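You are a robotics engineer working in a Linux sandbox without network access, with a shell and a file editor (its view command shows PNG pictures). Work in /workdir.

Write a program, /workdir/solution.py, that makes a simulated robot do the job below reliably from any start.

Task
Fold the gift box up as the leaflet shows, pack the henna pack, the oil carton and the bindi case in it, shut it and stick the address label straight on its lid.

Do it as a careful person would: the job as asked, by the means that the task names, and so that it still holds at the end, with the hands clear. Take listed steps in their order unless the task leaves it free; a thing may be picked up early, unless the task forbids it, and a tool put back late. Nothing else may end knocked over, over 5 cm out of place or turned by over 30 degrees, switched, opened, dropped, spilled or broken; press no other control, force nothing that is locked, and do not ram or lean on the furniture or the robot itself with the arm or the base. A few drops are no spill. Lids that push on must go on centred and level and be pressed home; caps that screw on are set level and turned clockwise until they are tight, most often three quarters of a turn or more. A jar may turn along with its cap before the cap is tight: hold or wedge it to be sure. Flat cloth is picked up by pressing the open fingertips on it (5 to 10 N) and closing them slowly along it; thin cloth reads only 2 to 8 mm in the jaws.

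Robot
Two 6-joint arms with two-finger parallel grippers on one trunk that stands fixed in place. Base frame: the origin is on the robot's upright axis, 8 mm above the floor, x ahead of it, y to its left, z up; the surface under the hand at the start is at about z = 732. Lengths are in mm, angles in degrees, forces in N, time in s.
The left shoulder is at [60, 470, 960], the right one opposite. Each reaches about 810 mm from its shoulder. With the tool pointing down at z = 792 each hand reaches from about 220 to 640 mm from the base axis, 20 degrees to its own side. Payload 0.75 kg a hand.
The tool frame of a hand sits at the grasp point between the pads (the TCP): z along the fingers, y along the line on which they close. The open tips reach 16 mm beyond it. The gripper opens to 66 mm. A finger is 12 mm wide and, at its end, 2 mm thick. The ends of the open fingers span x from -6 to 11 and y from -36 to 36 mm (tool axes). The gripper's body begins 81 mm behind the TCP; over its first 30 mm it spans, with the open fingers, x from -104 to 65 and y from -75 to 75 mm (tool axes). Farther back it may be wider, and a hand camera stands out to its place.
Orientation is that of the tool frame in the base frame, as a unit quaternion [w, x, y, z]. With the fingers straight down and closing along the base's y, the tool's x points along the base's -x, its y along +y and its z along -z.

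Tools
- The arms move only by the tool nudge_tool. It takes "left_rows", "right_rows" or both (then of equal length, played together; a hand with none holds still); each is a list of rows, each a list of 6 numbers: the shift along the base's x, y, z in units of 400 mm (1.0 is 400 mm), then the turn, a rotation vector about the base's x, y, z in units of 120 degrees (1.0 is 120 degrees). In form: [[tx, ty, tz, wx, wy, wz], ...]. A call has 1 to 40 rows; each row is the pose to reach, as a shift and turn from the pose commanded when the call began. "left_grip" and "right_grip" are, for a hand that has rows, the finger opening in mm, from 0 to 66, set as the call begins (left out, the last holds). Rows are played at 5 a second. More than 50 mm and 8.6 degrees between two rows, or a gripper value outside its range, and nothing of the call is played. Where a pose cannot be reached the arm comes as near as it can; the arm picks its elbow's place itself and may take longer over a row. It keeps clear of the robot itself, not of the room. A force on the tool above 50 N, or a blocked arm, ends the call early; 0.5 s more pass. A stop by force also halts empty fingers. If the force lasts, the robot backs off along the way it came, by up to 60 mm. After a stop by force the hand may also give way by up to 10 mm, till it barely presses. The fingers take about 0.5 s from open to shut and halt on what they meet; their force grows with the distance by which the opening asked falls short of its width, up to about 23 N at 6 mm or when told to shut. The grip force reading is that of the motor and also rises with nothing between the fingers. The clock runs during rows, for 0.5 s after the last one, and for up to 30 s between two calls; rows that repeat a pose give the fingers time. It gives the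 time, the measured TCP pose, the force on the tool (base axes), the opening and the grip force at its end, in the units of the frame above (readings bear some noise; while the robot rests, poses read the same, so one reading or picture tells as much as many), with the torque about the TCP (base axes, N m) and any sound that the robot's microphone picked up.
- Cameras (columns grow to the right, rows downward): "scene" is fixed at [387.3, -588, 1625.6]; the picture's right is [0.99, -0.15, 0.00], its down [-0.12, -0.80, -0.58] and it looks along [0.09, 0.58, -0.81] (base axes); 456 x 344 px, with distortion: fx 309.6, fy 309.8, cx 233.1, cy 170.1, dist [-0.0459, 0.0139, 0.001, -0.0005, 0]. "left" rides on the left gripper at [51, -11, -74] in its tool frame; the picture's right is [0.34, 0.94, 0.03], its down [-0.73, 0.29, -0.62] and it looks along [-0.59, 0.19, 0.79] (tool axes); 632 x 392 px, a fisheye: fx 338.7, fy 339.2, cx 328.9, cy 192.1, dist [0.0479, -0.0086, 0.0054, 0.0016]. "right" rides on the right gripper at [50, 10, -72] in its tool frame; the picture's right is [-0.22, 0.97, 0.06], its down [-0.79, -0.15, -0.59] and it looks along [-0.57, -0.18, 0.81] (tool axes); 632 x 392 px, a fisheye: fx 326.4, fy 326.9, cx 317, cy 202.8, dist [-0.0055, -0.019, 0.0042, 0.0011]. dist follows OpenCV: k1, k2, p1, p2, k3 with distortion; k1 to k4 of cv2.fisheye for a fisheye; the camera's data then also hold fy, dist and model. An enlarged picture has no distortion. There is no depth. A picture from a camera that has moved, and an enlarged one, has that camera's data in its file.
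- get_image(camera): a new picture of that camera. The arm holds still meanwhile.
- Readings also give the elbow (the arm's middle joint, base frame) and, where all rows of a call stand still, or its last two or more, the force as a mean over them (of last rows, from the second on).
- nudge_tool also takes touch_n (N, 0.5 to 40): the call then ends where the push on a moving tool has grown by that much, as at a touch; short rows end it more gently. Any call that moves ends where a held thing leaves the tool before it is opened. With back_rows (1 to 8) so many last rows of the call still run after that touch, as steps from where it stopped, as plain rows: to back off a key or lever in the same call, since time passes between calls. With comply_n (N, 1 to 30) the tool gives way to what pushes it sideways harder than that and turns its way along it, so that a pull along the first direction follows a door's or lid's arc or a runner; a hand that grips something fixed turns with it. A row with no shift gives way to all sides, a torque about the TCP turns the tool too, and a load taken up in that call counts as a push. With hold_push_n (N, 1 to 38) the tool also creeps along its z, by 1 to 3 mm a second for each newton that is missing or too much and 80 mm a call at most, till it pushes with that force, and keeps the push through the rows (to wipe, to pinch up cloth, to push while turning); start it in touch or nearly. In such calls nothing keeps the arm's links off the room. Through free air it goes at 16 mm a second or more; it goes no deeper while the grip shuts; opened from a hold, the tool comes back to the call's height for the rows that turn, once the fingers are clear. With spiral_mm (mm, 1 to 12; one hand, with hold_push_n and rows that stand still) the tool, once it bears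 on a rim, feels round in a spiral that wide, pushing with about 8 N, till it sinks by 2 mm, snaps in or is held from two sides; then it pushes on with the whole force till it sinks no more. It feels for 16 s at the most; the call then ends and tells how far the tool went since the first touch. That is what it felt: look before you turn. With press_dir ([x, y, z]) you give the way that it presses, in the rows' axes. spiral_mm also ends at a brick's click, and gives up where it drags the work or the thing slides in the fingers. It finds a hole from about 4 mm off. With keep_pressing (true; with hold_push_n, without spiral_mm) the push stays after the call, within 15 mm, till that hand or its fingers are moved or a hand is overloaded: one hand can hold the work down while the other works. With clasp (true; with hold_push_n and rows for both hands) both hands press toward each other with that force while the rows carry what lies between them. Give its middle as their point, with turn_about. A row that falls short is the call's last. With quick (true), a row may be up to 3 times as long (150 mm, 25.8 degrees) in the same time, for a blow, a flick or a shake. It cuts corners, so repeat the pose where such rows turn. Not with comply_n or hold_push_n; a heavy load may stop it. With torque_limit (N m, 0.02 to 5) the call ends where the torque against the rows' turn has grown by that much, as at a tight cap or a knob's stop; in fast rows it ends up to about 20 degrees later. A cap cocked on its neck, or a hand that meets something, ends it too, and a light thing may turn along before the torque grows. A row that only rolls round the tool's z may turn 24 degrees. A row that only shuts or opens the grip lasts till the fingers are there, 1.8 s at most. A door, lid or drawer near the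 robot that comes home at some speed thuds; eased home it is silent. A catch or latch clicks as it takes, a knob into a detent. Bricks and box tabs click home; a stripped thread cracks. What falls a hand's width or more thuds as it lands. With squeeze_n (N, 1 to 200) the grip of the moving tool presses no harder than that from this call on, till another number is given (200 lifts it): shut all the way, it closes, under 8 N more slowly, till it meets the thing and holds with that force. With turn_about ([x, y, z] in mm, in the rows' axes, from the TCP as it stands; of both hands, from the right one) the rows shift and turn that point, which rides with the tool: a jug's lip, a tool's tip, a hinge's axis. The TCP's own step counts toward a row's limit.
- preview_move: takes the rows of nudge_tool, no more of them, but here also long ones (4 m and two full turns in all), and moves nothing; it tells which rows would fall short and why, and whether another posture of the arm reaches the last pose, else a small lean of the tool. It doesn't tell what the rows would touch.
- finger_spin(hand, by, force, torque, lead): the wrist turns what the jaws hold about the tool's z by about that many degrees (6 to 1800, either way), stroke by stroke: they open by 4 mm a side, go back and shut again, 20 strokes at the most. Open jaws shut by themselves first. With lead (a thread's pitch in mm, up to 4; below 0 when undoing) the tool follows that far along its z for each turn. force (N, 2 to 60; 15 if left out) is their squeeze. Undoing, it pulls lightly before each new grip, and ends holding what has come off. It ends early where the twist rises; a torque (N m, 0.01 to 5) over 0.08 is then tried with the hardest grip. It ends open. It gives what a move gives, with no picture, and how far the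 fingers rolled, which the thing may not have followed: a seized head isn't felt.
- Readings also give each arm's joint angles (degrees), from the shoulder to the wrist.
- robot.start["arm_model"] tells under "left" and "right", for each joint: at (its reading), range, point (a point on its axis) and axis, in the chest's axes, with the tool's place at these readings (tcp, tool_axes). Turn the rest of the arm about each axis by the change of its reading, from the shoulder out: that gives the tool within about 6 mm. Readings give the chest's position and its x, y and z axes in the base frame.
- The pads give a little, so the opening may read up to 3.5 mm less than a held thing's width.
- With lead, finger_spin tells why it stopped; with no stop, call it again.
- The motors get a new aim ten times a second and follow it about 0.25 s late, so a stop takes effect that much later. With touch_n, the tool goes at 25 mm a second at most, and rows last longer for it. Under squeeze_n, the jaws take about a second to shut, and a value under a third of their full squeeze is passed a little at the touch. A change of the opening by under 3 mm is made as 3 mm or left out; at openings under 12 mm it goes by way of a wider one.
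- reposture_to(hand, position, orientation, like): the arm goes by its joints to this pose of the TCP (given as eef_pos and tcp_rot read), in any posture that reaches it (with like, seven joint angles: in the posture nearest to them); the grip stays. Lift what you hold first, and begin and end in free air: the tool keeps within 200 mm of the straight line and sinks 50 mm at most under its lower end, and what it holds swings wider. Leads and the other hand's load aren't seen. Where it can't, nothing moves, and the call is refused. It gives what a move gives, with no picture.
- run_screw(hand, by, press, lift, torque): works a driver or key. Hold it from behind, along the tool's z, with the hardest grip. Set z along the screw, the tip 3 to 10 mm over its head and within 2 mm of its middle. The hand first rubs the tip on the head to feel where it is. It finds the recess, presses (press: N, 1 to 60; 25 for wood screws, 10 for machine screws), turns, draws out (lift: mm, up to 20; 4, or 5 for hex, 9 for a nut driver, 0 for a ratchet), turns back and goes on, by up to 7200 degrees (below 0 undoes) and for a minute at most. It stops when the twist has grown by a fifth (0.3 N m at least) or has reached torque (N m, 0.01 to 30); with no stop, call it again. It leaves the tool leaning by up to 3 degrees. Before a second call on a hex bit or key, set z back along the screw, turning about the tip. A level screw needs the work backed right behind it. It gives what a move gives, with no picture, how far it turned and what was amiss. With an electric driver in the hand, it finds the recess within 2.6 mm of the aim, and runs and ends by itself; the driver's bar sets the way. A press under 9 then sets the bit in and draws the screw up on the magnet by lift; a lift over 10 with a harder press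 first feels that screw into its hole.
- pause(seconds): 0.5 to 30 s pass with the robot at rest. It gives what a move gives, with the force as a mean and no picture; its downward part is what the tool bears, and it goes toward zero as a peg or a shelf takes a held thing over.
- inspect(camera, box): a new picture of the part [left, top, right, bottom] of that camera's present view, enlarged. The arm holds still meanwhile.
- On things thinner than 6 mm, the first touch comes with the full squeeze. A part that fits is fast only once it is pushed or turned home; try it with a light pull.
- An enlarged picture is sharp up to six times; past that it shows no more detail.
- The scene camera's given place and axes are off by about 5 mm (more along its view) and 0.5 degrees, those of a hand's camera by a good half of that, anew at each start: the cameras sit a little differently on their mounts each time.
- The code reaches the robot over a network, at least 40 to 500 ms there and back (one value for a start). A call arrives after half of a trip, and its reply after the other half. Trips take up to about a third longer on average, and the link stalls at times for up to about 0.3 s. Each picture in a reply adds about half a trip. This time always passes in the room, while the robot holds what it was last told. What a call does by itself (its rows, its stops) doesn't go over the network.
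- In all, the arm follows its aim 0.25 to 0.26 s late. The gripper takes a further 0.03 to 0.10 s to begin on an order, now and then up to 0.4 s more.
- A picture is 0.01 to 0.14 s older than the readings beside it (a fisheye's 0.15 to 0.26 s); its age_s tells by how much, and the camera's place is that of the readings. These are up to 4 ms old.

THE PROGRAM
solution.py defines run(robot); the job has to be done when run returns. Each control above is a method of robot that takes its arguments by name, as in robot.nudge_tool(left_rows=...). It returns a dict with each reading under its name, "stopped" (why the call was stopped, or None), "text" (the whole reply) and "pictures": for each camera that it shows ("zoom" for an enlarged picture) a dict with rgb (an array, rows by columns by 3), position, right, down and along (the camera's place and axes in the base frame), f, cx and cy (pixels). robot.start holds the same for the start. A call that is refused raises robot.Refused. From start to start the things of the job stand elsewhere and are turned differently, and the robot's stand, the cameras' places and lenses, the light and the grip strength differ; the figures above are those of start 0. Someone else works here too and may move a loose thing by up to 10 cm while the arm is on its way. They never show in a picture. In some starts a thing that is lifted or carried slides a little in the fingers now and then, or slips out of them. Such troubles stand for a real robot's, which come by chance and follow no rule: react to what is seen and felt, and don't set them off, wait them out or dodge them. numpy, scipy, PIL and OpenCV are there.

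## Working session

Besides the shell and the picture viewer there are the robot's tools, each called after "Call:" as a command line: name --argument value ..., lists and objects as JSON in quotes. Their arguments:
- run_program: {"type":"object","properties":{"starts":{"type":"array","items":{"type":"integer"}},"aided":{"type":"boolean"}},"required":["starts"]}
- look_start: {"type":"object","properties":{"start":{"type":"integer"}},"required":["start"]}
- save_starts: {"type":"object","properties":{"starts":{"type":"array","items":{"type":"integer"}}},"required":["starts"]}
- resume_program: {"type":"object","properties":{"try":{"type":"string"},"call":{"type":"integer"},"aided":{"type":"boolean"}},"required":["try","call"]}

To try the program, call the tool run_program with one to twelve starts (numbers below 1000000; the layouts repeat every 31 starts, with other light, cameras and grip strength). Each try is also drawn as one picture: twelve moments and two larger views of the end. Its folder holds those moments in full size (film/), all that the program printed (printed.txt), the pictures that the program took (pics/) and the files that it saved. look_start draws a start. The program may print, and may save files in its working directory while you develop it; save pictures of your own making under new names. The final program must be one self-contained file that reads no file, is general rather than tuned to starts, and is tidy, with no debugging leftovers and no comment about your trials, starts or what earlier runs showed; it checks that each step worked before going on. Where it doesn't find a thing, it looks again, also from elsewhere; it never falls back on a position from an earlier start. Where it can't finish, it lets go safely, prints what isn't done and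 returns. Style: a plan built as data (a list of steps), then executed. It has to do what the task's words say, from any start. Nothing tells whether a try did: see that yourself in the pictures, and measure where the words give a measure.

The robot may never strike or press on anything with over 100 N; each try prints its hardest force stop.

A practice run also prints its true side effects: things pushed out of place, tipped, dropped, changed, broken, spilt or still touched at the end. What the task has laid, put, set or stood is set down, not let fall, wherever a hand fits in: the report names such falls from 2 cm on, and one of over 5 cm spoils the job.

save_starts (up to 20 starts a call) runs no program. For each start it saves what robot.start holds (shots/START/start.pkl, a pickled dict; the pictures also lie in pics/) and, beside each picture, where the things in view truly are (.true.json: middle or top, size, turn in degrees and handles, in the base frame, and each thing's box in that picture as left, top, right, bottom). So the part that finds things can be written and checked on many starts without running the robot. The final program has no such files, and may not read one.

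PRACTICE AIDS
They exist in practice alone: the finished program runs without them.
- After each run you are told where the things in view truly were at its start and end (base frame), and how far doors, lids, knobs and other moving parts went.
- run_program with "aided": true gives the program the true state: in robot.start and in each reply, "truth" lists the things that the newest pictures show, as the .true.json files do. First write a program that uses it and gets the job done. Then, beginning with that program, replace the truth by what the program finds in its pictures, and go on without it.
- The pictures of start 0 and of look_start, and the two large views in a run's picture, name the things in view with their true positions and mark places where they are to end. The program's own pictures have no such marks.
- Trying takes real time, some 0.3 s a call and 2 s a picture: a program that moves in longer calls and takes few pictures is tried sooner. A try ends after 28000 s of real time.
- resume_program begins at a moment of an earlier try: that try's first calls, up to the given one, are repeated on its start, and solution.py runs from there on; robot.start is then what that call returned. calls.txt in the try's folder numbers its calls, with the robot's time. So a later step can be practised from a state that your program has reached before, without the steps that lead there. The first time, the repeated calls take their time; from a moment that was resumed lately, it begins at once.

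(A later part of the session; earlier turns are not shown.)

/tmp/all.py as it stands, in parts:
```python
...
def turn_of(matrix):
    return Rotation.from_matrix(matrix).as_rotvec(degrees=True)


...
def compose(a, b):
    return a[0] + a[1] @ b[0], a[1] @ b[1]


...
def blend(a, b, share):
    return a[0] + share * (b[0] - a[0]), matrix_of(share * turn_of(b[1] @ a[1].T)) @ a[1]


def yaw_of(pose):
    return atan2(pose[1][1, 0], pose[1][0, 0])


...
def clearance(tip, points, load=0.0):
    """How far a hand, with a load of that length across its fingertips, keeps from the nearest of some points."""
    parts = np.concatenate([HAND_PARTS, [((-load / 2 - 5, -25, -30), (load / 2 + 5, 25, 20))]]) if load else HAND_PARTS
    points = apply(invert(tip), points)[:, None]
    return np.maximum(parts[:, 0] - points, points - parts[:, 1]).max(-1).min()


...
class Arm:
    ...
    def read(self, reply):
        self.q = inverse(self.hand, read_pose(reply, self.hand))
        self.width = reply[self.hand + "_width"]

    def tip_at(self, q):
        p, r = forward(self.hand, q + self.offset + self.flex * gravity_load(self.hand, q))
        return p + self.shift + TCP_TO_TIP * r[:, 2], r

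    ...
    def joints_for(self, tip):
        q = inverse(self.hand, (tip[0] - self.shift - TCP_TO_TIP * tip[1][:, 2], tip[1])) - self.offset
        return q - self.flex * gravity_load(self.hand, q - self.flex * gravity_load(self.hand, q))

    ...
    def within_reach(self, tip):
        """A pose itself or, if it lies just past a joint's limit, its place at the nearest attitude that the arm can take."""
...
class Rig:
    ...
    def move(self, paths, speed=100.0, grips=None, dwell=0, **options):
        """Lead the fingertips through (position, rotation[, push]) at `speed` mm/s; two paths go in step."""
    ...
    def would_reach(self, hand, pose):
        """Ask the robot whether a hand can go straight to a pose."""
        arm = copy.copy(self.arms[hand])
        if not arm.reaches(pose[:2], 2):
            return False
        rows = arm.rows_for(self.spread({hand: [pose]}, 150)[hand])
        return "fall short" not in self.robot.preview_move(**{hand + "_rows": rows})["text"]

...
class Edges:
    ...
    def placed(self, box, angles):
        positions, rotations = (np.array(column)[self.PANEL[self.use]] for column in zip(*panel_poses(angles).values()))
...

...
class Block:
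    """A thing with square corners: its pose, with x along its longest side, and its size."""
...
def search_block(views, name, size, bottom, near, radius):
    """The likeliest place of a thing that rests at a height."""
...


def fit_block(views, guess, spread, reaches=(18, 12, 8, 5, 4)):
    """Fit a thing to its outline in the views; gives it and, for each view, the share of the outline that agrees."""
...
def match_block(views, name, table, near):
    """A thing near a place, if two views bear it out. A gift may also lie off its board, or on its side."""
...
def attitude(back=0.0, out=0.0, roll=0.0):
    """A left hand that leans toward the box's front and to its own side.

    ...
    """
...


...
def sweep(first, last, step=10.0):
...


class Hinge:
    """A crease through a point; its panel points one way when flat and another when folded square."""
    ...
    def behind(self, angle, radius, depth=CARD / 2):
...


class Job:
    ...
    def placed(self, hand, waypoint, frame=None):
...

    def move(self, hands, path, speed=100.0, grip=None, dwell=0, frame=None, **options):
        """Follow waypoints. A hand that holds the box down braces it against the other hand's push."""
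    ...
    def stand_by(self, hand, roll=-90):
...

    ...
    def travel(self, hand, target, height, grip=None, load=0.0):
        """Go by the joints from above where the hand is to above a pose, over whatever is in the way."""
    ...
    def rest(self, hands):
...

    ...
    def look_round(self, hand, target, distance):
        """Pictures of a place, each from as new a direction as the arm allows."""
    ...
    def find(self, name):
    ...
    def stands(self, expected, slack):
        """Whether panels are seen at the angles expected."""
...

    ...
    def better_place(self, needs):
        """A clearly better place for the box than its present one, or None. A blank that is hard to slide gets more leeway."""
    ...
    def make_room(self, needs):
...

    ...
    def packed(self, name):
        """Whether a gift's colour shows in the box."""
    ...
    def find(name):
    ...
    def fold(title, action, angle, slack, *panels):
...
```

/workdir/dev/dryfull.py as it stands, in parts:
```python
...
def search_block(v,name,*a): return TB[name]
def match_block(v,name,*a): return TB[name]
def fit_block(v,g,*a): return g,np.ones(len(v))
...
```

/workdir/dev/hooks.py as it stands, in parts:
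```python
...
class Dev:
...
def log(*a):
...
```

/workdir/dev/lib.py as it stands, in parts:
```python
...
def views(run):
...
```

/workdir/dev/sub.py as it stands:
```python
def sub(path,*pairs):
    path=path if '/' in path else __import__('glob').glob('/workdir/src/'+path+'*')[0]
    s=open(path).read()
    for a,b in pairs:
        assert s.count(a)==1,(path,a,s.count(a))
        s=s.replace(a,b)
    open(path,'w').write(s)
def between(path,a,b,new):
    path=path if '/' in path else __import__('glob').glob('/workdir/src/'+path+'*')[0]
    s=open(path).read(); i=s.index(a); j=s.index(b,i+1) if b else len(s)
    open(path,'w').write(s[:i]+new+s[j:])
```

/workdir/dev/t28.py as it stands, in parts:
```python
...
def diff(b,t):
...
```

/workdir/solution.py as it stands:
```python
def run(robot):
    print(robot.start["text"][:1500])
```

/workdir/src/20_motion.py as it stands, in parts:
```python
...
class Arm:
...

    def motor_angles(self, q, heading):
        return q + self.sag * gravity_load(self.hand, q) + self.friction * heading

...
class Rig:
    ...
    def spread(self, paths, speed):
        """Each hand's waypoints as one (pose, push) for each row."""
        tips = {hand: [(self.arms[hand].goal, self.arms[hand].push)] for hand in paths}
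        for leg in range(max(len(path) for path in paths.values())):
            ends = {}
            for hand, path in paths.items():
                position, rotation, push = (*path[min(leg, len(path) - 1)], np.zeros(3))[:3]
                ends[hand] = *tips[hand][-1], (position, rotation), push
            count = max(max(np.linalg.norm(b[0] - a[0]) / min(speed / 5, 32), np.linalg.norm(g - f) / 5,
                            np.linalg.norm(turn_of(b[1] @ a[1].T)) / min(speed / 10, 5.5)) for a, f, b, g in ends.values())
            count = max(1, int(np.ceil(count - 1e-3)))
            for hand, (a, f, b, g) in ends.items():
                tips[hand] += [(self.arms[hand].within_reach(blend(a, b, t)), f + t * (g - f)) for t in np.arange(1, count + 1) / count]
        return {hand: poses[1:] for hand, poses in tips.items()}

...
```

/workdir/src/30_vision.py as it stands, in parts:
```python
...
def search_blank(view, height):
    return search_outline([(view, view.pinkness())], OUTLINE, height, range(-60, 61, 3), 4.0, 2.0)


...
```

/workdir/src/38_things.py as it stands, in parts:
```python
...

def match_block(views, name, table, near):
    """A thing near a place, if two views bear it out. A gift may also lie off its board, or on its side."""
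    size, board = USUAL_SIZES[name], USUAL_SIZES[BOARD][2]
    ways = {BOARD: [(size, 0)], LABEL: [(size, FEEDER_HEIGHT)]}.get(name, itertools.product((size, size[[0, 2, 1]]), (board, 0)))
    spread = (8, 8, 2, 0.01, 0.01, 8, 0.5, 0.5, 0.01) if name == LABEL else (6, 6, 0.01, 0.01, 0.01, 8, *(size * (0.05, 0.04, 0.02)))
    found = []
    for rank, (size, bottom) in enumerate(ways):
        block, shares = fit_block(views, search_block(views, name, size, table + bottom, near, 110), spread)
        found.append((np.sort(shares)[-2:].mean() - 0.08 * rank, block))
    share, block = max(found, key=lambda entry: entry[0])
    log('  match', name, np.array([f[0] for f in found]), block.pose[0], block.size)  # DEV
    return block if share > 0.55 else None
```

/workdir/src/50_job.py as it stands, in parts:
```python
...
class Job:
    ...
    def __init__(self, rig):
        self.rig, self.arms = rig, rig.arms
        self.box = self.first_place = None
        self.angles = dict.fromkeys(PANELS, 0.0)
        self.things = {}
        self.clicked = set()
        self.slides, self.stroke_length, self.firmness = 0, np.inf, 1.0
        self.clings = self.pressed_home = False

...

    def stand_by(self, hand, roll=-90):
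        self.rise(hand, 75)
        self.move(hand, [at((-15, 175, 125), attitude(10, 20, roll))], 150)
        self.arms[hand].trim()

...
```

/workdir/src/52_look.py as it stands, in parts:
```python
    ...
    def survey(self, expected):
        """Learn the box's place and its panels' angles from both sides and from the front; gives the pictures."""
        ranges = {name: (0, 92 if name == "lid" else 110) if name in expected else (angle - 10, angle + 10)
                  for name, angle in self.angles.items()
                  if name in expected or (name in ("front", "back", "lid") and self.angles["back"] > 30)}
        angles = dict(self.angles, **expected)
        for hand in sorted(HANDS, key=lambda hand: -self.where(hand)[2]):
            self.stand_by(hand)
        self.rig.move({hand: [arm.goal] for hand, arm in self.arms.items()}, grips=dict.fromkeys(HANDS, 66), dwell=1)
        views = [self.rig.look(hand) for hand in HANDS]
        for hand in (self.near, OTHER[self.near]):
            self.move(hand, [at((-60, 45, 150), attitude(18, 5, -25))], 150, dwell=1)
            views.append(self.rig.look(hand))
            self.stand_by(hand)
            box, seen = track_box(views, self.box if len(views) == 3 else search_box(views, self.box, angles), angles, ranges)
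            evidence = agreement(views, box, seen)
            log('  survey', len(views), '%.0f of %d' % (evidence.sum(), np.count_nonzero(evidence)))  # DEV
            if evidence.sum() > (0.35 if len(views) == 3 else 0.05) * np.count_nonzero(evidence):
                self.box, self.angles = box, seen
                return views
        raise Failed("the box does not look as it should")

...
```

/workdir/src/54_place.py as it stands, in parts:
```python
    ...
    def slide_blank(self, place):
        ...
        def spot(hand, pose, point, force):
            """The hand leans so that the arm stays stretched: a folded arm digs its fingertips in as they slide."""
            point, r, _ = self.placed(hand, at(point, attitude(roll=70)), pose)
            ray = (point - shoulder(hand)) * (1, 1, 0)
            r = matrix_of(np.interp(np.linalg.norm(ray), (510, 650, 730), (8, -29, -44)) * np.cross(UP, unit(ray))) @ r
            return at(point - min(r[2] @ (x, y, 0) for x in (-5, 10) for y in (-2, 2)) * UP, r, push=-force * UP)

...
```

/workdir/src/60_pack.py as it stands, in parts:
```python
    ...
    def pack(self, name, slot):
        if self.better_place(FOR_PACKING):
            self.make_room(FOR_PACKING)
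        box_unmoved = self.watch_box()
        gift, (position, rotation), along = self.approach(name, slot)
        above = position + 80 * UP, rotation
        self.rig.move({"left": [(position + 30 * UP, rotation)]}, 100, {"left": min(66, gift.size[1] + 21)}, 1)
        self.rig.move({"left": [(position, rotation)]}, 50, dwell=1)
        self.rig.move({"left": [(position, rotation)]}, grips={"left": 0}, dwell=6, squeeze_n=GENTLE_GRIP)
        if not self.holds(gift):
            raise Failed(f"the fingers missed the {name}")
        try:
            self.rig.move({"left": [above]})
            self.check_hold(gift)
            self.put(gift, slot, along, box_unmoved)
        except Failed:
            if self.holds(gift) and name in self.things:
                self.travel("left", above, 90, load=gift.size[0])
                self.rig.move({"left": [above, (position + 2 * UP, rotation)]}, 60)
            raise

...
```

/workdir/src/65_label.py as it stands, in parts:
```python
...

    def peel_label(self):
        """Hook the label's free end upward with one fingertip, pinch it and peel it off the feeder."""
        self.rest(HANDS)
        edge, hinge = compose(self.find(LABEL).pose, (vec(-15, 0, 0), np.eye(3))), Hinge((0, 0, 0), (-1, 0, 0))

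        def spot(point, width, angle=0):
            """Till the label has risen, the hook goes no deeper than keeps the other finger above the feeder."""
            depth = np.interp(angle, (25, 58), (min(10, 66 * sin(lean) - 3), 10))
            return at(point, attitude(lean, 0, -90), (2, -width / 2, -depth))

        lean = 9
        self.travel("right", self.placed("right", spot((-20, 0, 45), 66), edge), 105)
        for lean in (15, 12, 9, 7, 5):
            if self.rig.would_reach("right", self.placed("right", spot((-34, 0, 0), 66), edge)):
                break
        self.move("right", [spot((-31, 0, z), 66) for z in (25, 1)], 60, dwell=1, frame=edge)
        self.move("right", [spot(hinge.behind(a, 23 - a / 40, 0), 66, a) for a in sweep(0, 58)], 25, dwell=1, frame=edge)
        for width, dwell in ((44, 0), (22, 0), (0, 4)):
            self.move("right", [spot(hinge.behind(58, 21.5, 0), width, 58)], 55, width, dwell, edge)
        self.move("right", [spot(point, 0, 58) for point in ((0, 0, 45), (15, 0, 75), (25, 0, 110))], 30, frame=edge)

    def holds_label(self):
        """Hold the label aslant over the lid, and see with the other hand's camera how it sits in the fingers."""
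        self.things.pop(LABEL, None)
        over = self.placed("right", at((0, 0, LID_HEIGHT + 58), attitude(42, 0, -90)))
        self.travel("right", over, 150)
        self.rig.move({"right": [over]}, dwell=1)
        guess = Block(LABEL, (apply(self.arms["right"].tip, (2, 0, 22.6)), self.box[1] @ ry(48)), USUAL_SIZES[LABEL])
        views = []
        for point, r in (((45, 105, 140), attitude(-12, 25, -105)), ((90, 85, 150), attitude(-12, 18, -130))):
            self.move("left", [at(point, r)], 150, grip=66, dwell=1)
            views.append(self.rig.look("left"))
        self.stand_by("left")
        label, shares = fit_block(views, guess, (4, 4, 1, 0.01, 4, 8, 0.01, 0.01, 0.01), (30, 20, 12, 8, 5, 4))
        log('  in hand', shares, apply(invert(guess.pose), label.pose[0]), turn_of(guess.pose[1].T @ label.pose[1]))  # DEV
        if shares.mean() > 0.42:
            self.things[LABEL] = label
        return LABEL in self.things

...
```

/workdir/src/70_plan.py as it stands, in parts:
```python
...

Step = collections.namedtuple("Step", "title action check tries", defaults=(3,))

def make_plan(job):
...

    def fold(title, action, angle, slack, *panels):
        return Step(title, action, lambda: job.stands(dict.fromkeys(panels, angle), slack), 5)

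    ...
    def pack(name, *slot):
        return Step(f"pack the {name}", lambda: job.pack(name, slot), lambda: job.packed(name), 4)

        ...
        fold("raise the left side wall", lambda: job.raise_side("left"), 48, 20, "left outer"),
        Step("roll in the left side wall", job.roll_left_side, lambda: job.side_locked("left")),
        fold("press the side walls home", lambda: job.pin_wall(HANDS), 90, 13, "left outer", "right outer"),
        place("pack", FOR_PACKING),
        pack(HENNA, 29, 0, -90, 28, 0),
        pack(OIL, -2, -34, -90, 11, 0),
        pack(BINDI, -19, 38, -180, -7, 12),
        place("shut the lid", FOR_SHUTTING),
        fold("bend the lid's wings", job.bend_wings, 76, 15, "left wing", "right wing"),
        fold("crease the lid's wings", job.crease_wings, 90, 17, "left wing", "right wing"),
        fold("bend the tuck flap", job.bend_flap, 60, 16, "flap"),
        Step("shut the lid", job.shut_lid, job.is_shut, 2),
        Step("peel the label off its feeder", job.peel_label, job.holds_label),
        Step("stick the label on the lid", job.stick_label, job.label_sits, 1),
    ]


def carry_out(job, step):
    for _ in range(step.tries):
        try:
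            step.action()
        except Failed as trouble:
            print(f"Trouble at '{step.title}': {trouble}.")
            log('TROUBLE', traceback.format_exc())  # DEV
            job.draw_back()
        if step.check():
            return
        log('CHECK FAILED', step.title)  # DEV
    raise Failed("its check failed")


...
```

```bash
cd /workdir
python3 - <<'E'
exec(open('/workdir/dev/sub.py').read())
sub('20',('''    def motor_angles(self, q, heading):''','''    def way(self, a, b):
        """The pose at each share of the straight way between two, and the turn on it: the long way round if the wrist must unwind."""
        joints = np.array([self.joints_for(blend(a, b, share)) for share in np.linspace(0, 1, 5)])
        first, change = joints[0], joints[-1] - joints[0]
        if np.abs(np.diff(joints[:, 5])).max() < 180:
            return lambda share: blend(a, b, share), np.linalg.norm(turn_of(b[1] @ a[1].T))
        return lambda share: (blend(a, b, share)[0], self.tip_at(first + share * change)[1]), np.abs(change).sum()

    def motor_angles(self, q, heading):'''),
('''            ends = {}
            for hand, path in paths.items():
                position, rotation, push = (*path[min(leg, len(path) - 1)], np.zeros(3))[:3]
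                ends[hand] = *tips[hand][-1], (position, rotation), push
            count = max(max(np.linalg.norm(b[0] - a[0]) / min(speed / 5, 32), np.linalg.norm(g - f) / 5,
                            np.linalg.norm(turn_of(b[1] @ a[1].T)) / min(speed / 10, 5.5)) for a, f, b, g in ends.values())
            count = max(1, int(np.ceil(count - 1e-3)))
            for hand, (a, f, b, g) in ends.items():
                tips[hand] += [(self.arms[hand].within_reach(blend(a, b, t)), f + t * (g - f)) for t in np.arange(1, count + 1) / count]
''','''            legs, count = {}, 1
            for hand, path in paths.items():
                start, before = tips[hand][-1]
                *end, push = (*path[min(leg, len(path) - 1)], np.zeros(3))[:3]
                way, turn = self.arms[hand].way(start, end)
                legs[hand] = way, before, push - before
                count = max(count, np.linalg.norm(end[0] - start[0]) / min(speed / 5, 32), turn / min(speed / 10, 5.5),
                            np.linalg.norm(push - before) / 5)
            shares = np.linspace(0, 1, int(np.ceil(count - 1e-3)) + 1)[1:]
            for hand, (way, before, change) in legs.items():
                tips[hand] += [(self.arms[hand].within_reach(way(share)), before + share * change) for share in shares]
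'''))
sub('54',('at(point, attitude(roll=70)), pose)','at(point, attitude(roll=min(70, 100 - SIDE[hand] * yaw_of(pose)))), pose)'))
sub('30',('range(-60, 61, 3)','range(-75, 76, 3)'))
between('38','def match_block',None,'''def match_block(views, name, table, near):
    """How well the best two views bear out a thing near a place, and the thing. A gift may also lie off its board, or on its side."""
    size, board = USUAL_SIZES[name], USUAL_SIZES[BOARD][2]
    ways = {BOARD: [(size, 0)], LABEL: [(size, FEEDER_HEIGHT)]}.get(name, itertools.product((size, size[[0, 2, 1]]), (board, 0)))
    spread = (8, 8, 2, 0.01, 0.01, 8, 0.5, 0.5, 0.01) if name == LABEL else (6, 6, 0.01, 0.01, 0.01, 8, *(size * (0.05, 0.04, 0.02)))
    found = []
    for rank, (size, bottom) in enumerate(ways):
        position, rotation = search_block(views, name, size, table + bottom, near, 110).pose
        for turn in (0, 90) if name == BINDI else (0,):
            block, shares = fit_block(views, Block(name, (position, rotation @ rz(turn)), size), spread)
            misshapen = max(0, np.abs(block.size / size - 1)[:2].max() - 0.1)
            found.append((np.sort(shares)[-2:].mean() - 0.08 * rank - misshapen, block))
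    log('  match', name, np.array([f[0] for f in found]), max(found, key=lambda entry: entry[0])[1].size)  # DEV
    return max(found, key=lambda entry: entry[0])
''')
sub('52',('''            views = []
            for view in itertools.islice(self.look_round(hand, place, 300 if name == BOARD else 210), 3):
                views.append(view)
                block = len(views) > 1 and match_block(views, name, self.box[0][2], place)
                if block:
                    self.things[name] = block
                    return block
''','''            views, score = [], 0
            for view in itertools.islice(self.look_round(hand, place, 300 if name == BOARD else 210), 3):
                views.append(view)
                if len(views) > 1:
                    score, block = match_block(views, name, self.box[0][2], place)
                if score > (0.6 if name == BOARD else 0.85):
                    break
            if score > 0.55:
                self.things[name] = block
                return block
'''))
sub('60',('''        if self.better_place(FOR_PACKING):
            self.make_room(FOR_PACKING)
''',''))
sub('70',('"title action check tries", defaults=(3,))','"title action check tries needs", defaults=(3, None))'),
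('''    def fold(title, action, angle, slack, *panels):
        return Step(title, action, lambda: job.stands(dict.fromkeys(panels, angle), slack), 5)''','''    def fold(title, action, angle, slack, *panels, needs=None):
        return Step(title, action, lambda: job.stands(dict.fromkeys(panels, angle), slack), 5, needs)'''),
('lambda: job.packed(name), 4)','lambda: job.packed(name), 5, FOR_PACKING)'),
('76, 15, "left wing", "right wing")','76, 15, "left wing", "right wing", needs=FOR_SHUTTING)'),
('90, 17, "left wing", "right wing")','92, 14, "left wing", "right wing", needs=FOR_SHUTTING)'),
('60, 16, "flap")','60, 16, "flap", needs=FOR_SHUTTING)'),
('''        try:
            step.action()''','''        try:
            if step.needs and job.better_place(step.needs):
                job.make_room(step.needs)
            step.action()'''))
E
cat > dev/probel.py <<'E'
def experiment(job):
    Dev.quiet=True
    job.rest(HANDS); lab=job.things[LABEL]; log('label',lab.pose[0],yaw_of(lab.pose))
    def spot(point,lean,skew=0):
        return at(point, rz(skew)@attitude(lean, 0, -90), (2, -33, -min(10, 66 * sin(lean) - 3)))
    e0=compose(lab.pose,(vec(-15,0,0),np.eye(3)))
    job.travel("right", job.placed("right", spot((-20, 0, 45), 9), e0), 105)
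    for yaw in (-31,-20,0):
      for dz in (-6,0,8):
        s=''
        for dx in range(0,71,10):
            edge=compose((lab.pose[0]+(dx,0,dz),rz(yaw)),(vec(-15,0,0),np.eye(3)))
            l=next((l for l in (15,12,9,7,5) if job.rig.would_reach('right',job.placed('right',spot((-34,0,0),l),edge))),0)
            s+=' %d:%d'%(lab.pose[0][0]+dx,l)
        log('yaw',yaw,'dz',dz,s)
E
python3 build.py probel 101_start27 s24; ./V 101_start27 22 24 150 | head -70
```

```text
resume 101_start27 call 572
#### 22 bend the lid's wings
#526 L [20 150 180] e[0.7 -0.6 -0 ] F[-4 3 -0] w66 R [20 -150 180] e[0.5 -0.4 1.3] F[-5 -2 -1] w66 |  
#527 L [53 123 166] e[0.9 -0.2 -0.7] F[-5 4 -1] w40 |  
#528 L [53 105 119] e[-0.7 1 -1.9] F[-2 1 1] w40 |  
#529 L [53 105 119] e[-0.1 0.6 -1.9] F[1 -0 2] w2 |  
#530 R [53 -123 166] e[-2.1 0.7 0.4] F[-5 -3 -1] w40 |  
#531 R [53 -105 119] e[-0.7 -0.1 1.9] F[-0 0 1] w40 |  
#532 R [53 -105 119] e[-0.7 0.1 1.8] F[-1 -1 2] w2 |  
#533 L [30 61 119] e[-1.3 -0.8 -1.8] F[-4 7 -1] w2 | box[380,-3,740] Lw=126 
#535 L [31 94 119] e[0.4 0.6 -1.6] F[4 -4 -3] w2 | y0 Lw=55 Rw=-1 
#536 R [30 -61 119] e[-2.6 1.9 2.2] F[-5 -6 0] w2 | box[381,0,740] y-1 Rw=123 
#538 R [31 -94 119] e[0.3 2 1.7] F[4 6 -1] w2 | box[382,-1,740] y0 lid=1 Lw=54 Rw=52 
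#539 L [26 84 119] e[0 0.6 -1.1] F[-3 5 -0] w2 | box[382,-3,740] y1 Lw=76 Rw=53 
#540 L [26 84 119] e[0.7 -0.2 -1 ] F[-1 4 1] w20 | box[382,-4,740] lid=1 Lw=74 
#541 L [53 123 166] e[0.7 -0.5 -0.4] F[-4 3 0] w20 |  
#542 R [26 -84 119] e[0.8 0.6 1.8] F[-3 -4 2] w2 | box[382,-3,740] y0 Rw=75 
#543 R [26 -84 119] e[0.8 0.6 1.8] F[-0 0 -1] w20 | Rw=73 
#544 R [53 -123 166] e[0.2 -0.2 0.2] F[-5 -4 -0] w20 |  
#545 L [30 160 170] e[2.3 0.4 -0.3] F[4 -2 -0] w20 R [30 -160 170] e[1.4 0.9 0.6] F[6 3 -0] w20 |  
  seen [382.   1.] 0.9 err [-1.4  0.6] 0.1 Lw 74/74 Lt 90/85 Li 90/94 Rw 74/73
== checkpoint s23 call 553 t 1276 cpu 64 box[382, -3, 740] y0 t0 F=90? B=89? lid=1? Lfe=89? Lbe=89 Lo=90 Lt=85 Li=94 Lw=74 Rfe=89 Rbe=89? Ro=90 Rt=93 
#### 23 crease the lid's wings
#554 L [42 118 125] e[-2.3 -0.2 -2.1] F[0 -1 2] w36 R [42 -118 125] e[0.3 0.7 1 ] F[0 -0 2] w36 |  
#555 L [42 68 113] e[2.7 4 -1.1] F[-3 4 2] w36 R [42 -68 113] e[1.7 -2.5 1 ] F[-4 -4 2] w36 | box[376,13,740] y-13 lid=3 Lw=119 
#556 L [40 63 113] e[0.8 0.5 -0.6] F[-3 3 1] w26 R [40 -63 113] e[0.4 0.6 0.9] F[-3 -3 2] w26 | box[364,-14,740] y-16 B=90 Lw=82 
#557 L [42 58 113] e[0.7 0.9 -0.8] F[-4 3 2] w22 R [42 -58 113] e[0.7 0 0.2] F[-4 -4 2] w22 | box[362,-18,740] Lw=79 
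#558 L [44 54 113] e[0.5 1.3 -1 ] F[-3 3 2] w17 R [44 -54 113] e[0.8 -0.1 1.5] F[-5 -3 2] w17 | box[362,-19,740] Lw=76 
#560 L [38 62 113] e[0.1 -0.3 -0.9] F[4 -3 -3] w50 R [38 -62 113] e[1.2 0.8 -0.5] F[4 3 -4] w50 | box[349,-25,740] y-19 lid=4 Lw=74 
#561 L [34 114 128] e[0.5 0.1 -1.1] F[4 -2 -3] w50 R [34 -114 128] e[1.7 0.6 0.7] F[4 3 -3] w50 |  
  seen [350. -22.] -18.4 err [-0.5  0.4] -0.1 Lw 74/74 Lt 90/85 Li 90/94 Rw 73/73
== checkpoint s24 call 572 t 1330 cpu 74 box[349, -25, 740] y-19 t0 F=90? B=90? lid=4 Lfe=89? Lbe=89? Lo=90? Lt=85 Li=94? Lw=74 Rfe=89 Rbe=89 Ro=90 Rt
#### 24 bend the tuck flap
#573 L [2 84 65] e[-1.6 0.1 -0 ] F[1 0 2] w0 | box[350,-27,740] 
#574 L [2 84 57] e[-1.8 0.8 -0.8] F[-2 1 22] w0 |  
#575 L [2 84 57] e[-1.8 0.8 -0.8] F[-1 1 23] w0 R [-0 -160 190] e[1 0.3 1.6] F[4 3 -1] w66 |  
#576 L [2 84 57] e[-1.8 0.8 -0.8] F[-3 1 23] w0 R [41 -104 195] e[-0.1 0.1 -0.5] F[-1 -2 1] w40 |  
#577 L [2 84 57] e[-1.9 0.8 -0.8] F[-3 1 23] w0 R [42 -58 175] e[-1.3 -0.6 -1.2] F[-1 -4 2] w40 |  
#578 R [42 -58 175] e[0.4 0.1 -1.2] F[-1 -5 4] w2 |  
#579 L [2 84 57] e[-1.4 1.4 -0.8] F[-3 2 24] w0 R [31 -58 171] e[-2.2 1.5 -0.9] F[-1 -0 3] w2 | box[351,-27,740] lid=8 flap=23 
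#581 L [2 84 57] e[-1.6 1.2 -0.8] F[-2 -1 22] w0 R [36 -58 174] e[-0.6 0.9 -1.5] F[0 3 -6] w2 | lid=6 flap=12 Lo=89 
#582 L [2 84 57] e[-1.6 1.1 -0.8] F[-2 -0 23] w0 R [35 -58 173] e[-0 0.4 -1.4] F[2 6 -4] w2 | flap=15 Lo=90 
#583 R [35 -58 173] e[1.1 0.3 -1 ] F[2 3 -2] w20 | lid=4 flap=10 
#584 L [2 84 57] e[-1.6 1.1 -0.8] F[-3 0 23] w0 R [41 -104 195] e[-0.1 -0.5 -1.8] F[-3 -2 1] w20 |  
#585 L [2 84 57] e[-1.6 1.1 -0.8] F[-3 1 24] w0 R [-0 -160 190] e[0.1 1.6 1.3] F[2 3 -1] w20 |  
  seen [352. -22.] -18.8 err [-0.8  1. ] 0.3 flap 7/10 Lt 90/85 Li 90/94
CHECK FAILED bend the tuck flap
#595 L [2 84 65] e[0.9 0.5 -0.4] F[-0 0 1] w0 | box[352,-28,740] y-20 
#596 L [2 84 57] e[0.4 1 -1.3] F[2 2 21] w0 | box[352,-29,740] Lbe=90 
#597 L [2 84 57] e[0.4 1.1 -1.3] F[2 0 22] w0 R [-0 -160 190] e[0.9 0.7 1.3] F[3 5 -1] w66 |  
#598 L [2 84 57] e[0.4 1.1 -1.3] F[1 1 23] w0 R [36 -104 195] e[-0.2 0.3 -1.5] F[-0 -1 1] w40 |  
#599 L [2 84 57] e[0.4 1.1 -1.3] F[1 0 22] w0 R [40 -58 175] e[-0.9 0.8 -0.2] F[-1 -4 2] w40 |  
#600 R [40 -58 175] e[-0.7 1.4 -0.7] F[-2 -4 2] w2 | flap=8 
#601 L [2 84 57] e[0.2 1 -1.3] F[2 1 21] w0 R [31 -58 171] e[-3.5 1.5 -0.5] F[-0 1 2] w2 | y-19 lid=8 flap=26 Lbe=89 
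#603 L [2 84 57] e[0.1 1 -1.4] F[1 0 22] w0 R [36 -58 174] e[-0.9 1.3 -0.6] F[-1 2 -5] w2 | lid=6 flap=15 
#604 L [2 84 57] e[0.1 1 -1.4] F[1 0 23] w0 R [35 -58 173] e[-0.3 1.4 -0.3] F[2 5 1] w2 | lid=5 flap=17 
#605 R [35 -58 173] e[-1.3 0.9 -0.2] F[2 3 -1] w20 | lid=4 flap=12 
#606 L [2 84 57] e[0.1 0.9 -1.5] F[-0 -0 22] w0 R [41 -104 195] e[0.1 0.1 -1 ] F[-3 -3 0] w20 |  
#607 L [2 84 57] e[0.1 0.9 -1.5] F[1 0 21] w0 R [-0 -160 190] e[0.4 0 0.7] F[3 3 -1] w20 |  
  seen [352. -25.] -18.8 err [-1.   1.3] -0.0 flap 10/12 Lt 90/85 Li 90/94
CHECK FAILED bend the tuck flap
#617 L [2 84 65] e[1.6 0.8 -0.5] F[0 1 1] w0 | box[352,-31,740] y-20 Lw=75 
#618 L [2 84 57] e[0.5 1.6 -1.2] F[2 -0 22] w0 | Lbe=90 Lw=74 
#619 L [2 84 57] e[0.5 1.6 -1.2] F[2 1 23] w0 R [-0 -160 190] e[2.9 0.3 1.1] F[3 3 -1] w66 |  
#620 L [2 84 57] e[0.5 1.6 -1.2] F[2 0 24] w0 R [33 -104 194] e[0.4 0.2 -1.6] F[1 0 2] w40 |  
#621 L [2 84 57] e[0.5 1.6 -1.2] F[2 -0 23] w0 R [38 -58 174] e[0.1 -0.9 -1 ] F[-2 -3 2] w40 |  
#622 R [38 -58 174] e[2.2 -0.8 -1.8] F[-1 -4 2] w2 | flap=11 
#623 L [2 84 57] e[0.4 1.7 -1.3] F[3 -0 22] w0 R [30 -58 170] e[-1.7 0.3 -1.5] F[1 -0 2] w2 | box[353,-31,740] y-19 lid=8 flap=29 
#625 L [2 84 57] e[0.4 1.7 -1.3] F[3 0 22] w0 R [36 -58 174] e[0.4 -0.4 -2 ] F[-0 -0 -5] w2 | lid=5 flap=13 
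#626 L [2 84 57] e[0.4 1.6 -1.3] F[4 -1 23] w0 R [34 -58 173] e[-0.7 -1 -1.8] F[1 2 0] w2 | lid=6 flap=18 Lbe=89 
#627 R [34 -58 173] e[-1 -0.8 -1.4] F[1 2 0] w20 | lid=4 flap=14 
```

Call:
resume_program --try "101_start27" --call 572 --aided true

```text
start 27: the program ran to its end; ended at 1401 s after 179 calls; force stops 0; side effects: none; picture: runs/103_start27/film.png
truly, at the start (base frame, mm): gift box middle [228.0, -45.0, 740.0], turned -94.0 degrees; henna pack middle [382.0, 217.0, 755.0], turned 88.0 degrees; gift box inside top [232.0, -46.0, 741.0], turned -94.0 degrees; oil carton middle [445.0, 244.0, 757.0], turned 173.0 degrees; bindi case middle [539.0, 259.0, 754.0], turned 95.0 degrees; address label middle [233.0, -447.0, 814.0], turned -121.0 degrees; gift board middle [460.0, 229.0, 742.0], turned 105.0 degrees; gift box left inner wall middle [239.0, 128.0, 740.0], turned to -0.0 degrees (shut 90.0, open 0.0); gift box left back ear middle [311.0, 57.0, 740.0], turned to 0.0 degrees (shut 90.0, open 0.0); gift box left lid wing middle [389.0, 40.0, 740.0], turned to 0.0 degrees (shut 90.0, open 0.0); gift box left wall top middle [237.0, 99.0, 740.0], turned to -0.0 degrees (shut 90.0, open 0.0); gift box back wall middle [306.0, -50.0, 740.0], turned to -0.0 degrees (shut 90.0, open 0.0); gift box right back ear middle [298.0, -157.0, 740.0], turned to 0.0 degrees (shut 90.0, open 0.0); gift box left outer wall middle [235.0, 69.0, 740.0], turned to -0.0 degrees (shut 90.0, open 0.0); gift box right outer wall middle [221.0, -160.0, 740.0], turned to -0.0 degrees (shut 90.0, open 0.0); gift box right wall top middle [219.0, -190.0, 740.0], turned to -0.0 degrees (shut 90.0, open 0.0)
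truly, at the end (base frame, mm): gift box middle [349.0, -25.0, 740.0], turned -109.0 degrees; henna pack middle [382.0, -36.0, 750.0], turned 71.0 degrees; gift box inside top [353.0, -27.0, 741.0], turned -109.0 degrees; oil carton middle [336.0, -60.0, 752.0], turned 71.0 degrees; bindi case middle [359.0, 20.0, 749.0], turned -17.0 degrees; address label middle [233.0, -447.0, 814.0], turned -121.0 degrees; label feeder middle [271.0, -470.0, 776.0], turned -121.0 degrees; gift board middle [460.0, 229.0, 742.0], turned 105.0 degrees; gift box right lid wing middle [351.0, -113.0, 842.0], turned to 72.8 degrees (shut 90.0, open 0.0); gift box right wall top middle [322.0, -106.0, 793.0], turned to 93.0 degrees (shut 90.0, open 0.0); gift box right outer wall middle [321.0, -109.0, 767.0], turned to 89.5 degrees (shut 90.0, open 0.0); gift box right back ear middle [350.0, -115.0, 765.0], turned to 89.4 degrees (shut 90.0, open 0.0); gift box left lid wing middle [403.0, 43.0, 842.0], turned to 74.5 degrees (shut 90.0, open 0.0); gift box left wall top middle [377.0, 55.0, 793.0], turned to 85.0 degrees (shut 90.0, open 0.0); gift box left front ear middle [349.0, 65.0, 765.0], turned to 89.4 degrees (shut 90.0, open 0.0); gift box left outer wall middle [378.0, 59.0, 767.0], turned to 89.5 degrees (shut 90.0, open 0.0)
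truly, parts that move: gift box left inner wall turns from 90 (shut) to 0 (open) degrees: -0 at the start, -0 to 108.6 on the way, 94.2 at the end; gift box left back ear turns from 90 (shut) to 0 (open) degrees: 0 at the start, -3.4 to 154.8 on the way, 89.4 at the end; gift box left lid wing turns from 90 (shut) to 0 (open) degrees: 0 at the start, -13.6 to 125.7 on the way, 74.5 at the end; gift box left wall top turns from 90 (shut) to 0 (open) degrees: -0 at the start, -0.6 to 98.6 on the way, 85 at the end; gift box back wall turns from 90 (shut) to 0 (open) degrees: -0 at the start, -0 to 106.8 on the way, 90.2 at the end; gift box right back ear turns from 90 (shut) to 0 (open) degrees: 0 at the start, -1.1 to 151.7 on the way, 89.4 at the end; gift box left outer wall turns from 90 (shut) to 0 (open) degrees: -0 at the start, -0.3 to 90.5 on the way, 89.5 at the end; gift box right outer wall turns from 90 (shut) to 0 (open) degrees: -0 at the start, -0 to 91.7 on the way, 89.5 at the end
```

```bash
cd /workdir && cat runs/103_start27/log.txt | cut -c1-200; ls -d runs/10*; grep -c "def way(" src/20_motion.py; grep -n "needs" src/70_plan.py | head
```

```text
label [ 238.48 -444.34  813.62] -30.397090580665484
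yaw -31 dz -6  238:0 248:0 258:12 268:15 278:15 288:15 298:15 308:15
yaw -31 dz 0  238:0 248:0 258:12 268:15 278:15 288:15 298:15 308:15
yaw -31 dz 8  238:0 248:5 258:15 268:15 278:15 288:15 298:15 308:15
yaw -20 dz -6  238:0 248:0 258:5 268:9 278:15 288:15 298:15 308:15
yaw -20 dz 0  238:0 248:0 258:7 268:12 278:15 288:15 298:15 308:15
yaw -20 dz 8  238:0 248:0 258:9 268:15 278:15 288:15 298:15 308:15
yaw 0 dz -6  238:0 248:0 258:5 268:7 278:12 288:15 298:15 308:15
yaw 0 dz 0  238:0 248:0 258:5 268:9 278:15 288:15 298:15 308:15
yaw 0 dz 8  238:0 248:5 258:7 268:12 278:15 288:15 298:15 308:15
END box[349, -25, 740] y-19 t0 F=90? B=90? lid=4? Lfe=89 Lbe=89? Lo=90? Lt=85 Li=94? Lw=74 Rfe=89? Rbe=89 Ro=90 Rt=93 Ri=86 Rw=73
runs/100_start20
runs/100_start21
runs/100_start22
runs/100_start23
runs/100_start24
runs/100_start25
runs/100_start26
runs/100_start27
runs/100_start28
runs/100_start29
runs/100_start30
runs/101_start20
runs/101_start25
runs/101_start27
runs/101_start29
runs/103_start27
1
5:Step = collections.namedtuple("Step", "title action check tries needs", defaults=(3, None))
12:    def place(title, needs):
13:        return Step(f"make room to {title}", lambda: job.make_room(needs), lambda: not job.better_place(needs), 8)
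15:    def fold(title, action, angle, slack, *panels, needs=None):
16:        return Step(title, action, lambda: job.stands(dict.fromkeys(panels, angle), slack), 5, needs)
47:        fold("bend the lid's wings", job.bend_wings, 76, 15, "left wing", "right wing", needs=FOR_SHUTTING),
48:        fold("crease the lid's wings", job.crease_wings, 92, 14, "left wing", "right wing", needs=FOR_SHUTTING),
49:        fold("bend the tuck flap", job.bend_flap, 60, 16, "flap", needs=FOR_SHUTTING),
59:            if step.needs and job.better_place(step.needs):
60:                job.make_room(step.needs)
```

```bash
cd /workdir
python3 - <<'E'
exec(open('/workdir/dev/sub.py').read())
between('65','    def peel_label','    def holds_label','''    @staticmethod
    def hook(point, lean, width=66, angle=0):
        """The nearer fingertip under the label's end. Till the label has risen, the other finger must stay above the feeder."""
        depth = np.interp(angle, (25, 58), (min(10, 66 * sin(lean) - 3), 10))
        return at(point, attitude(lean, 0, -90), (2, -width / 2, -depth))

    def go_over_label(self):
        """Gives the frame of the feeder's edge, and the most that the robot's body lets the hand lean there."""
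        edge = compose(self.find(LABEL).pose, (vec(-15, 0, 0), np.eye(3)))
        self.travel("right", self.placed("right", self.hook((-20, 0, 45), 9), edge), 105)
        hooks = {lean: self.placed("right", self.hook((-34, 0, 0), lean), edge) for lean in (15, 12, 9, 7)}
        return edge, next((lean for lean, pose in hooks.items() if self.rig.would_reach("right", pose)), 5)

    def nudge_feeder(self, edge):
        """Ease the feeder 3 cm away from the robot's body, by its front face beside the label."""
        y, r, self.feeder_nudged = np.copysign(48, yaw_of(edge)), attitude(-12, 0, -90), True
        self.move("right", [at((-22, y, 45), r, (2, 0, 0))], grip=0, dwell=2, frame=edge)
        self.move("right", [at((x, y, z), r, (2, 0, 0)) for x, z in ((-22, -12), (24, -12), (16, -4), (16, 45))], 25, frame=edge)

    def peel_label(self):
        """Hook the label's free end upward with one fingertip, pinch it and peel it off the feeder."""
        self.rest(HANDS)
        hinge, (edge, lean) = Hinge((0, 0, 0), (-1, 0, 0)), self.go_over_label()
        if lean < 9 and not self.feeder_nudged:
            self.nudge_feeder(edge)
            edge, lean = self.go_over_label()
        self.move("right", [self.hook((-31, 0, z), lean) for z in (25, 1)], 60, dwell=1, frame=edge)
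        self.move("right", [self.hook(hinge.behind(a, 23 - a / 40, 0), lean, 66, a) for a in sweep(0, 58)], 25, dwell=1, frame=edge)
        for width, dwell in ((44, 0), (22, 0), (0, 4)):
            self.move("right", [self.hook(hinge.behind(58, 21.5, 0), lean, width, 58)], 55, width, dwell, edge)
        self.move("right", [self.hook(point, lean, 0, 58) for point in ((0, 0, 45), (15, 0, 75), (25, 0, 110))], 30, frame=edge)

''')
sub('50',('self.clings = self.pressed_home = False','self.clings = self.pressed_home = self.feeder_nudged = False'))
sub('/workdir/dev/dryfull.py',('def match_block(v,name,*a): return TB[name]','def match_block(v,name,*a): return 1,TB[name]'))
E
./D "list(range(20,31))" 70; sed -i '1s/.*/FIRST,STOP=23,{}/' dev/full.py; python3 build.py full 101_start27 s24
```

```text
== 23 ['[375. -65.] 0', '[375. -85.] 0', '[375.   0.] 0', '[375.   0.] 0']
  raise_front L hands 8 mount/rail 21
== 24 ['[381. -20.] -8', '[375. -50.] 0', '[375.   0.] 0', '[375.   0.] 0']
  raise_front L hands 8 mount/rail 21
  peel_label R plate -22 fin+1 5
  peel_label R plate -19 fin+1 0
  peel_label R plate -3 fin+1 0
  peel_label R plate -0 fin+1 0
== 25 ['[393.  50.] 4', '[393.  50.] 4', '[375.   0.] 0', '[375.   0.] 0']
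  raise_front L hands 8 rail/mount 21
== 26 ['[369.   0.] -12', '[375.  -5.] 0', '[375.  -5.] 0', '[375.  -5.] 0']
  raise_front L hands 8 mount/rail 21
  turn_ear/fold_ears L jump -29 3; plate -3 rail 3
  stand_by/survey/stands L jump -25 4
== 27 ['[ 375. -100.] -0', '[ 375. -100.] -0', '[375.   0.] 0', '[375.   0.] 0']
  stand_by/survey/make_room L plate 1 fin-1 15
  stand_by/survey/make_room R plate -16 fin+1 18
  survey/make_room L plate -16 fin+1 0
  survey/make_room R plate -19 fin+1 5
  stand_by/survey/make_room R plate -19 fin+1 5
  raise_front L hands 8 mount/rail 21
  peel_label R plate -23 fin+1 7
  peel_label R plate -23 fin+1 0
  peel_label R plate -6 fin+1 0
  peel_label R plate -4 fin+1 0
resume 101_start27 call 572
```

```bash
cd /workdir && python3 - <<'E'
exec(open('/workdir/dev/sub.py').read())
sub('50',('''        self.move(hand, [at((-15, 175, 125), attitude(10, 20, roll))], 150)
''','''        self.hover(hand, (-15, 175, 125), attitude(10, 20, roll))
'''),('''    def stand_by(self''','''    def hover(self, hand, point, rotation, dwell=0):
        """Go to a pose in free air, shifted clear of the robot's body if need be."""
        while clearance(self.placed(hand, at(point, rotation))[:2], BODY) < 5:
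            point = point + vec(5, 0, 3)
        self.move(hand, [at(point, rotation)], 150, dwell=dwell)

    def stand_by(self'''))
sub('52',('self.move(hand, [at((-60, 45, 150), attitude(18, 5, -25))], 150, dwell=1)','self.hover(hand, (-60, 45, 150), attitude(18, 5, -25), dwell=1)'))
sub('/workdir/dev/dryfull.py',("        TB={g:","        if glob.glob('/workdir/runs/101_start%d'%n): T=dict(pickle.loads(pickle.load(open('/workdir/runs/101_start%d/states.pkl'%n,'rb'))['s3'])['truth'],**T)\n        TB={g:"))
E
./D "[20,27,29,28,21]" 70;  python3 build.py full 101_start27 s24
```

```text
== 20 ['[375. -40.] 0', '[375. -40.] 0', '[375.   0.] 0', '[375.   0.] 0']
  raise_front L hands 8 mount/rail 21
  peel_label R plate -5 fin+1 3
  peel_label R plate -5 rail 1
== 27 ['[ 375. -100.] -0', '[ 375. -100.] -0', '[375.   0.] 0', '[375.   0.] 0']
  hover/survey/make_room R plate -2 fin+1 7
  hover/stand_by/survey R plate -2 fin+1 3
  raise_front L hands 8 mount/rail 21
  peel_label R plate -23 fin+1 7
  peel_label R plate -23 fin+1 0
  peel_label R plate -6 fin+1 0
  peel_label R plate -4 fin+1 0
== 29 ['[375.  60.] 0', '[375.  60.] 0', '[375.   0.] 0', '[375.   0.] 0']
  both/slide_blank/make_room L plate -36 rail 32
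  both/stroke/slide_blank/make_room L plate -36 rail 0
  both/stroke/slide_blank/make_room L plate -29 rail 0
  raise_front L hands 8 rail/mount 21
resume 101_start27 call 572
```

Call:
resume_program --try "101_start27" --call 572 --aided true

```text
start 27: the program ran to its end; ended at 1842 s after 221 calls; force stops 0; side effects: none; picture: runs/104_start27/film.png
truly, at the start (base frame, mm): gift box middle [228.0, -45.0, 740.0], turned -94.0 degrees; henna pack middle [382.0, 217.0, 755.0], turned 88.0 degrees; gift box inside top [232.0, -46.0, 741.0], turned -94.0 degrees; oil carton middle [445.0, 244.0, 757.0], turned 173.0 degrees; bindi case middle [539.0, 259.0, 754.0], turned 95.0 degrees; address label middle [233.0, -447.0, 814.0], turned -121.0 degrees; gift board middle [460.0, 229.0, 742.0], turned 105.0 degrees; gift box left inner wall middle [239.0, 128.0, 740.0], turned to -0.0 degrees (shut 90.0, open 0.0); gift box left back ear middle [311.0, 57.0, 740.0], turned to 0.0 degrees (shut 90.0, open 0.0); gift box left lid wing middle [389.0, 40.0, 740.0], turned to 0.0 degrees (shut 90.0, open 0.0); gift box left wall top middle [237.0, 99.0, 740.0], turned to -0.0 degrees (shut 90.0, open 0.0); gift box back wall middle [306.0, -50.0, 740.0], turned to -0.0 degrees (shut 90.0, open 0.0); gift box right back ear middle [298.0, -157.0, 740.0], turned to 0.0 degrees (shut 90.0, open 0.0); gift box left outer wall middle [235.0, 69.0, 740.0], turned to -0.0 degrees (shut 90.0, open 0.0); gift box right outer wall middle [221.0, -160.0, 740.0], turned to -0.0 degrees (shut 90.0, open 0.0); gift box right wall top middle [219.0, -190.0, 740.0], turned to -0.0 degrees (shut 90.0, open 0.0)
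truly, at the end (base frame, mm): gift box middle [329.0, -38.0, 740.0], turned -87.0 degrees; henna pack middle [363.0, -37.0, 750.0], turned 92.0 degrees; gift box inside top [333.0, -38.0, 741.0], turned -87.0 degrees; oil carton middle [333.0, -79.0, 752.0], turned 93.0 degrees; bindi case middle [321.0, 13.0, 749.0], turned 2.0 degrees; address label middle [233.0, -447.0, 814.0], turned -121.0 degrees; gift box right lid wing middle [362.0, -119.0, 842.0], turned to 72.8 degrees (shut 90.0, open 0.0); gift box left lid wing middle [354.0, 46.0, 842.0], turned to 74.5 degrees (shut 90.0, open 0.0); gift box right wall top middle [333.0, -123.0, 793.0], turned to 86.7 degrees (shut 90.0, open 0.0); gift box left wall top middle [325.0, 47.0, 793.0], turned to 85.0 degrees (shut 90.0, open 0.0); gift box right outer wall middle [333.0, -126.0, 767.0], turned to 89.5 degrees (shut 90.0, open 0.0); gift box left outer wall middle [325.0, 51.0, 767.0], turned to 89.5 degrees (shut 90.0, open 0.0); gift box right inner wall middle [333.0, -119.0, 768.0], turned to 92.5 degrees (shut 90.0, open 0.0); gift box left inner wall middle [325.0, 44.0, 768.0], turned to 94.2 degrees (shut 90.0, open 0.0); gift box right front ear middle [304.0, -124.0, 765.0], turned to 89.4 degrees (shut 90.0, open 0.0); gift box left front ear middle [296.0, 46.0, 765.0], turned to 89.4 degrees (shut 90.0, open 0.0)
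truly, parts that move: gift box left inner wall turns from 90 (shut) to 0 (open) degrees: -0 at the start, -0 to 94.2 on the way, 94.2 at the end; gift box left back ear turns from 90 (shut) to 0 (open) degrees: 0 at the start, 0 to 0 on the way, 0 at the end; gift box left lid wing turns from 90 (shut) to 0 (open) degrees: 0 at the start, 0 to 74.5 on the way, 74.5 at the end; gift box left wall top turns from 90 (shut) to 0 (open) degrees: -0 at the start, -0 to 85 on the way, 85 at the end; gift box back wall turns from 90 (shut) to 0 (open) degrees: -0 at the start, -0 to 90.6 on the way, 90.6 at the end; gift box right back ear turns from 90 (shut) to 0 (open) degrees: 0 at the start, 0 to 0 on the way, 0 at the end; gift box left outer wall turns from 90 (shut) to 0 (open) degrees: -0 at the start, -0 to 89.5 on the way, 89.5 at the end; gift box right outer wall turns from 90 (shut) to 0 (open) degrees: -0 at the start, -0 to 89.7 on the way, 89.5 at the end
FAILED 23 its check failed
```

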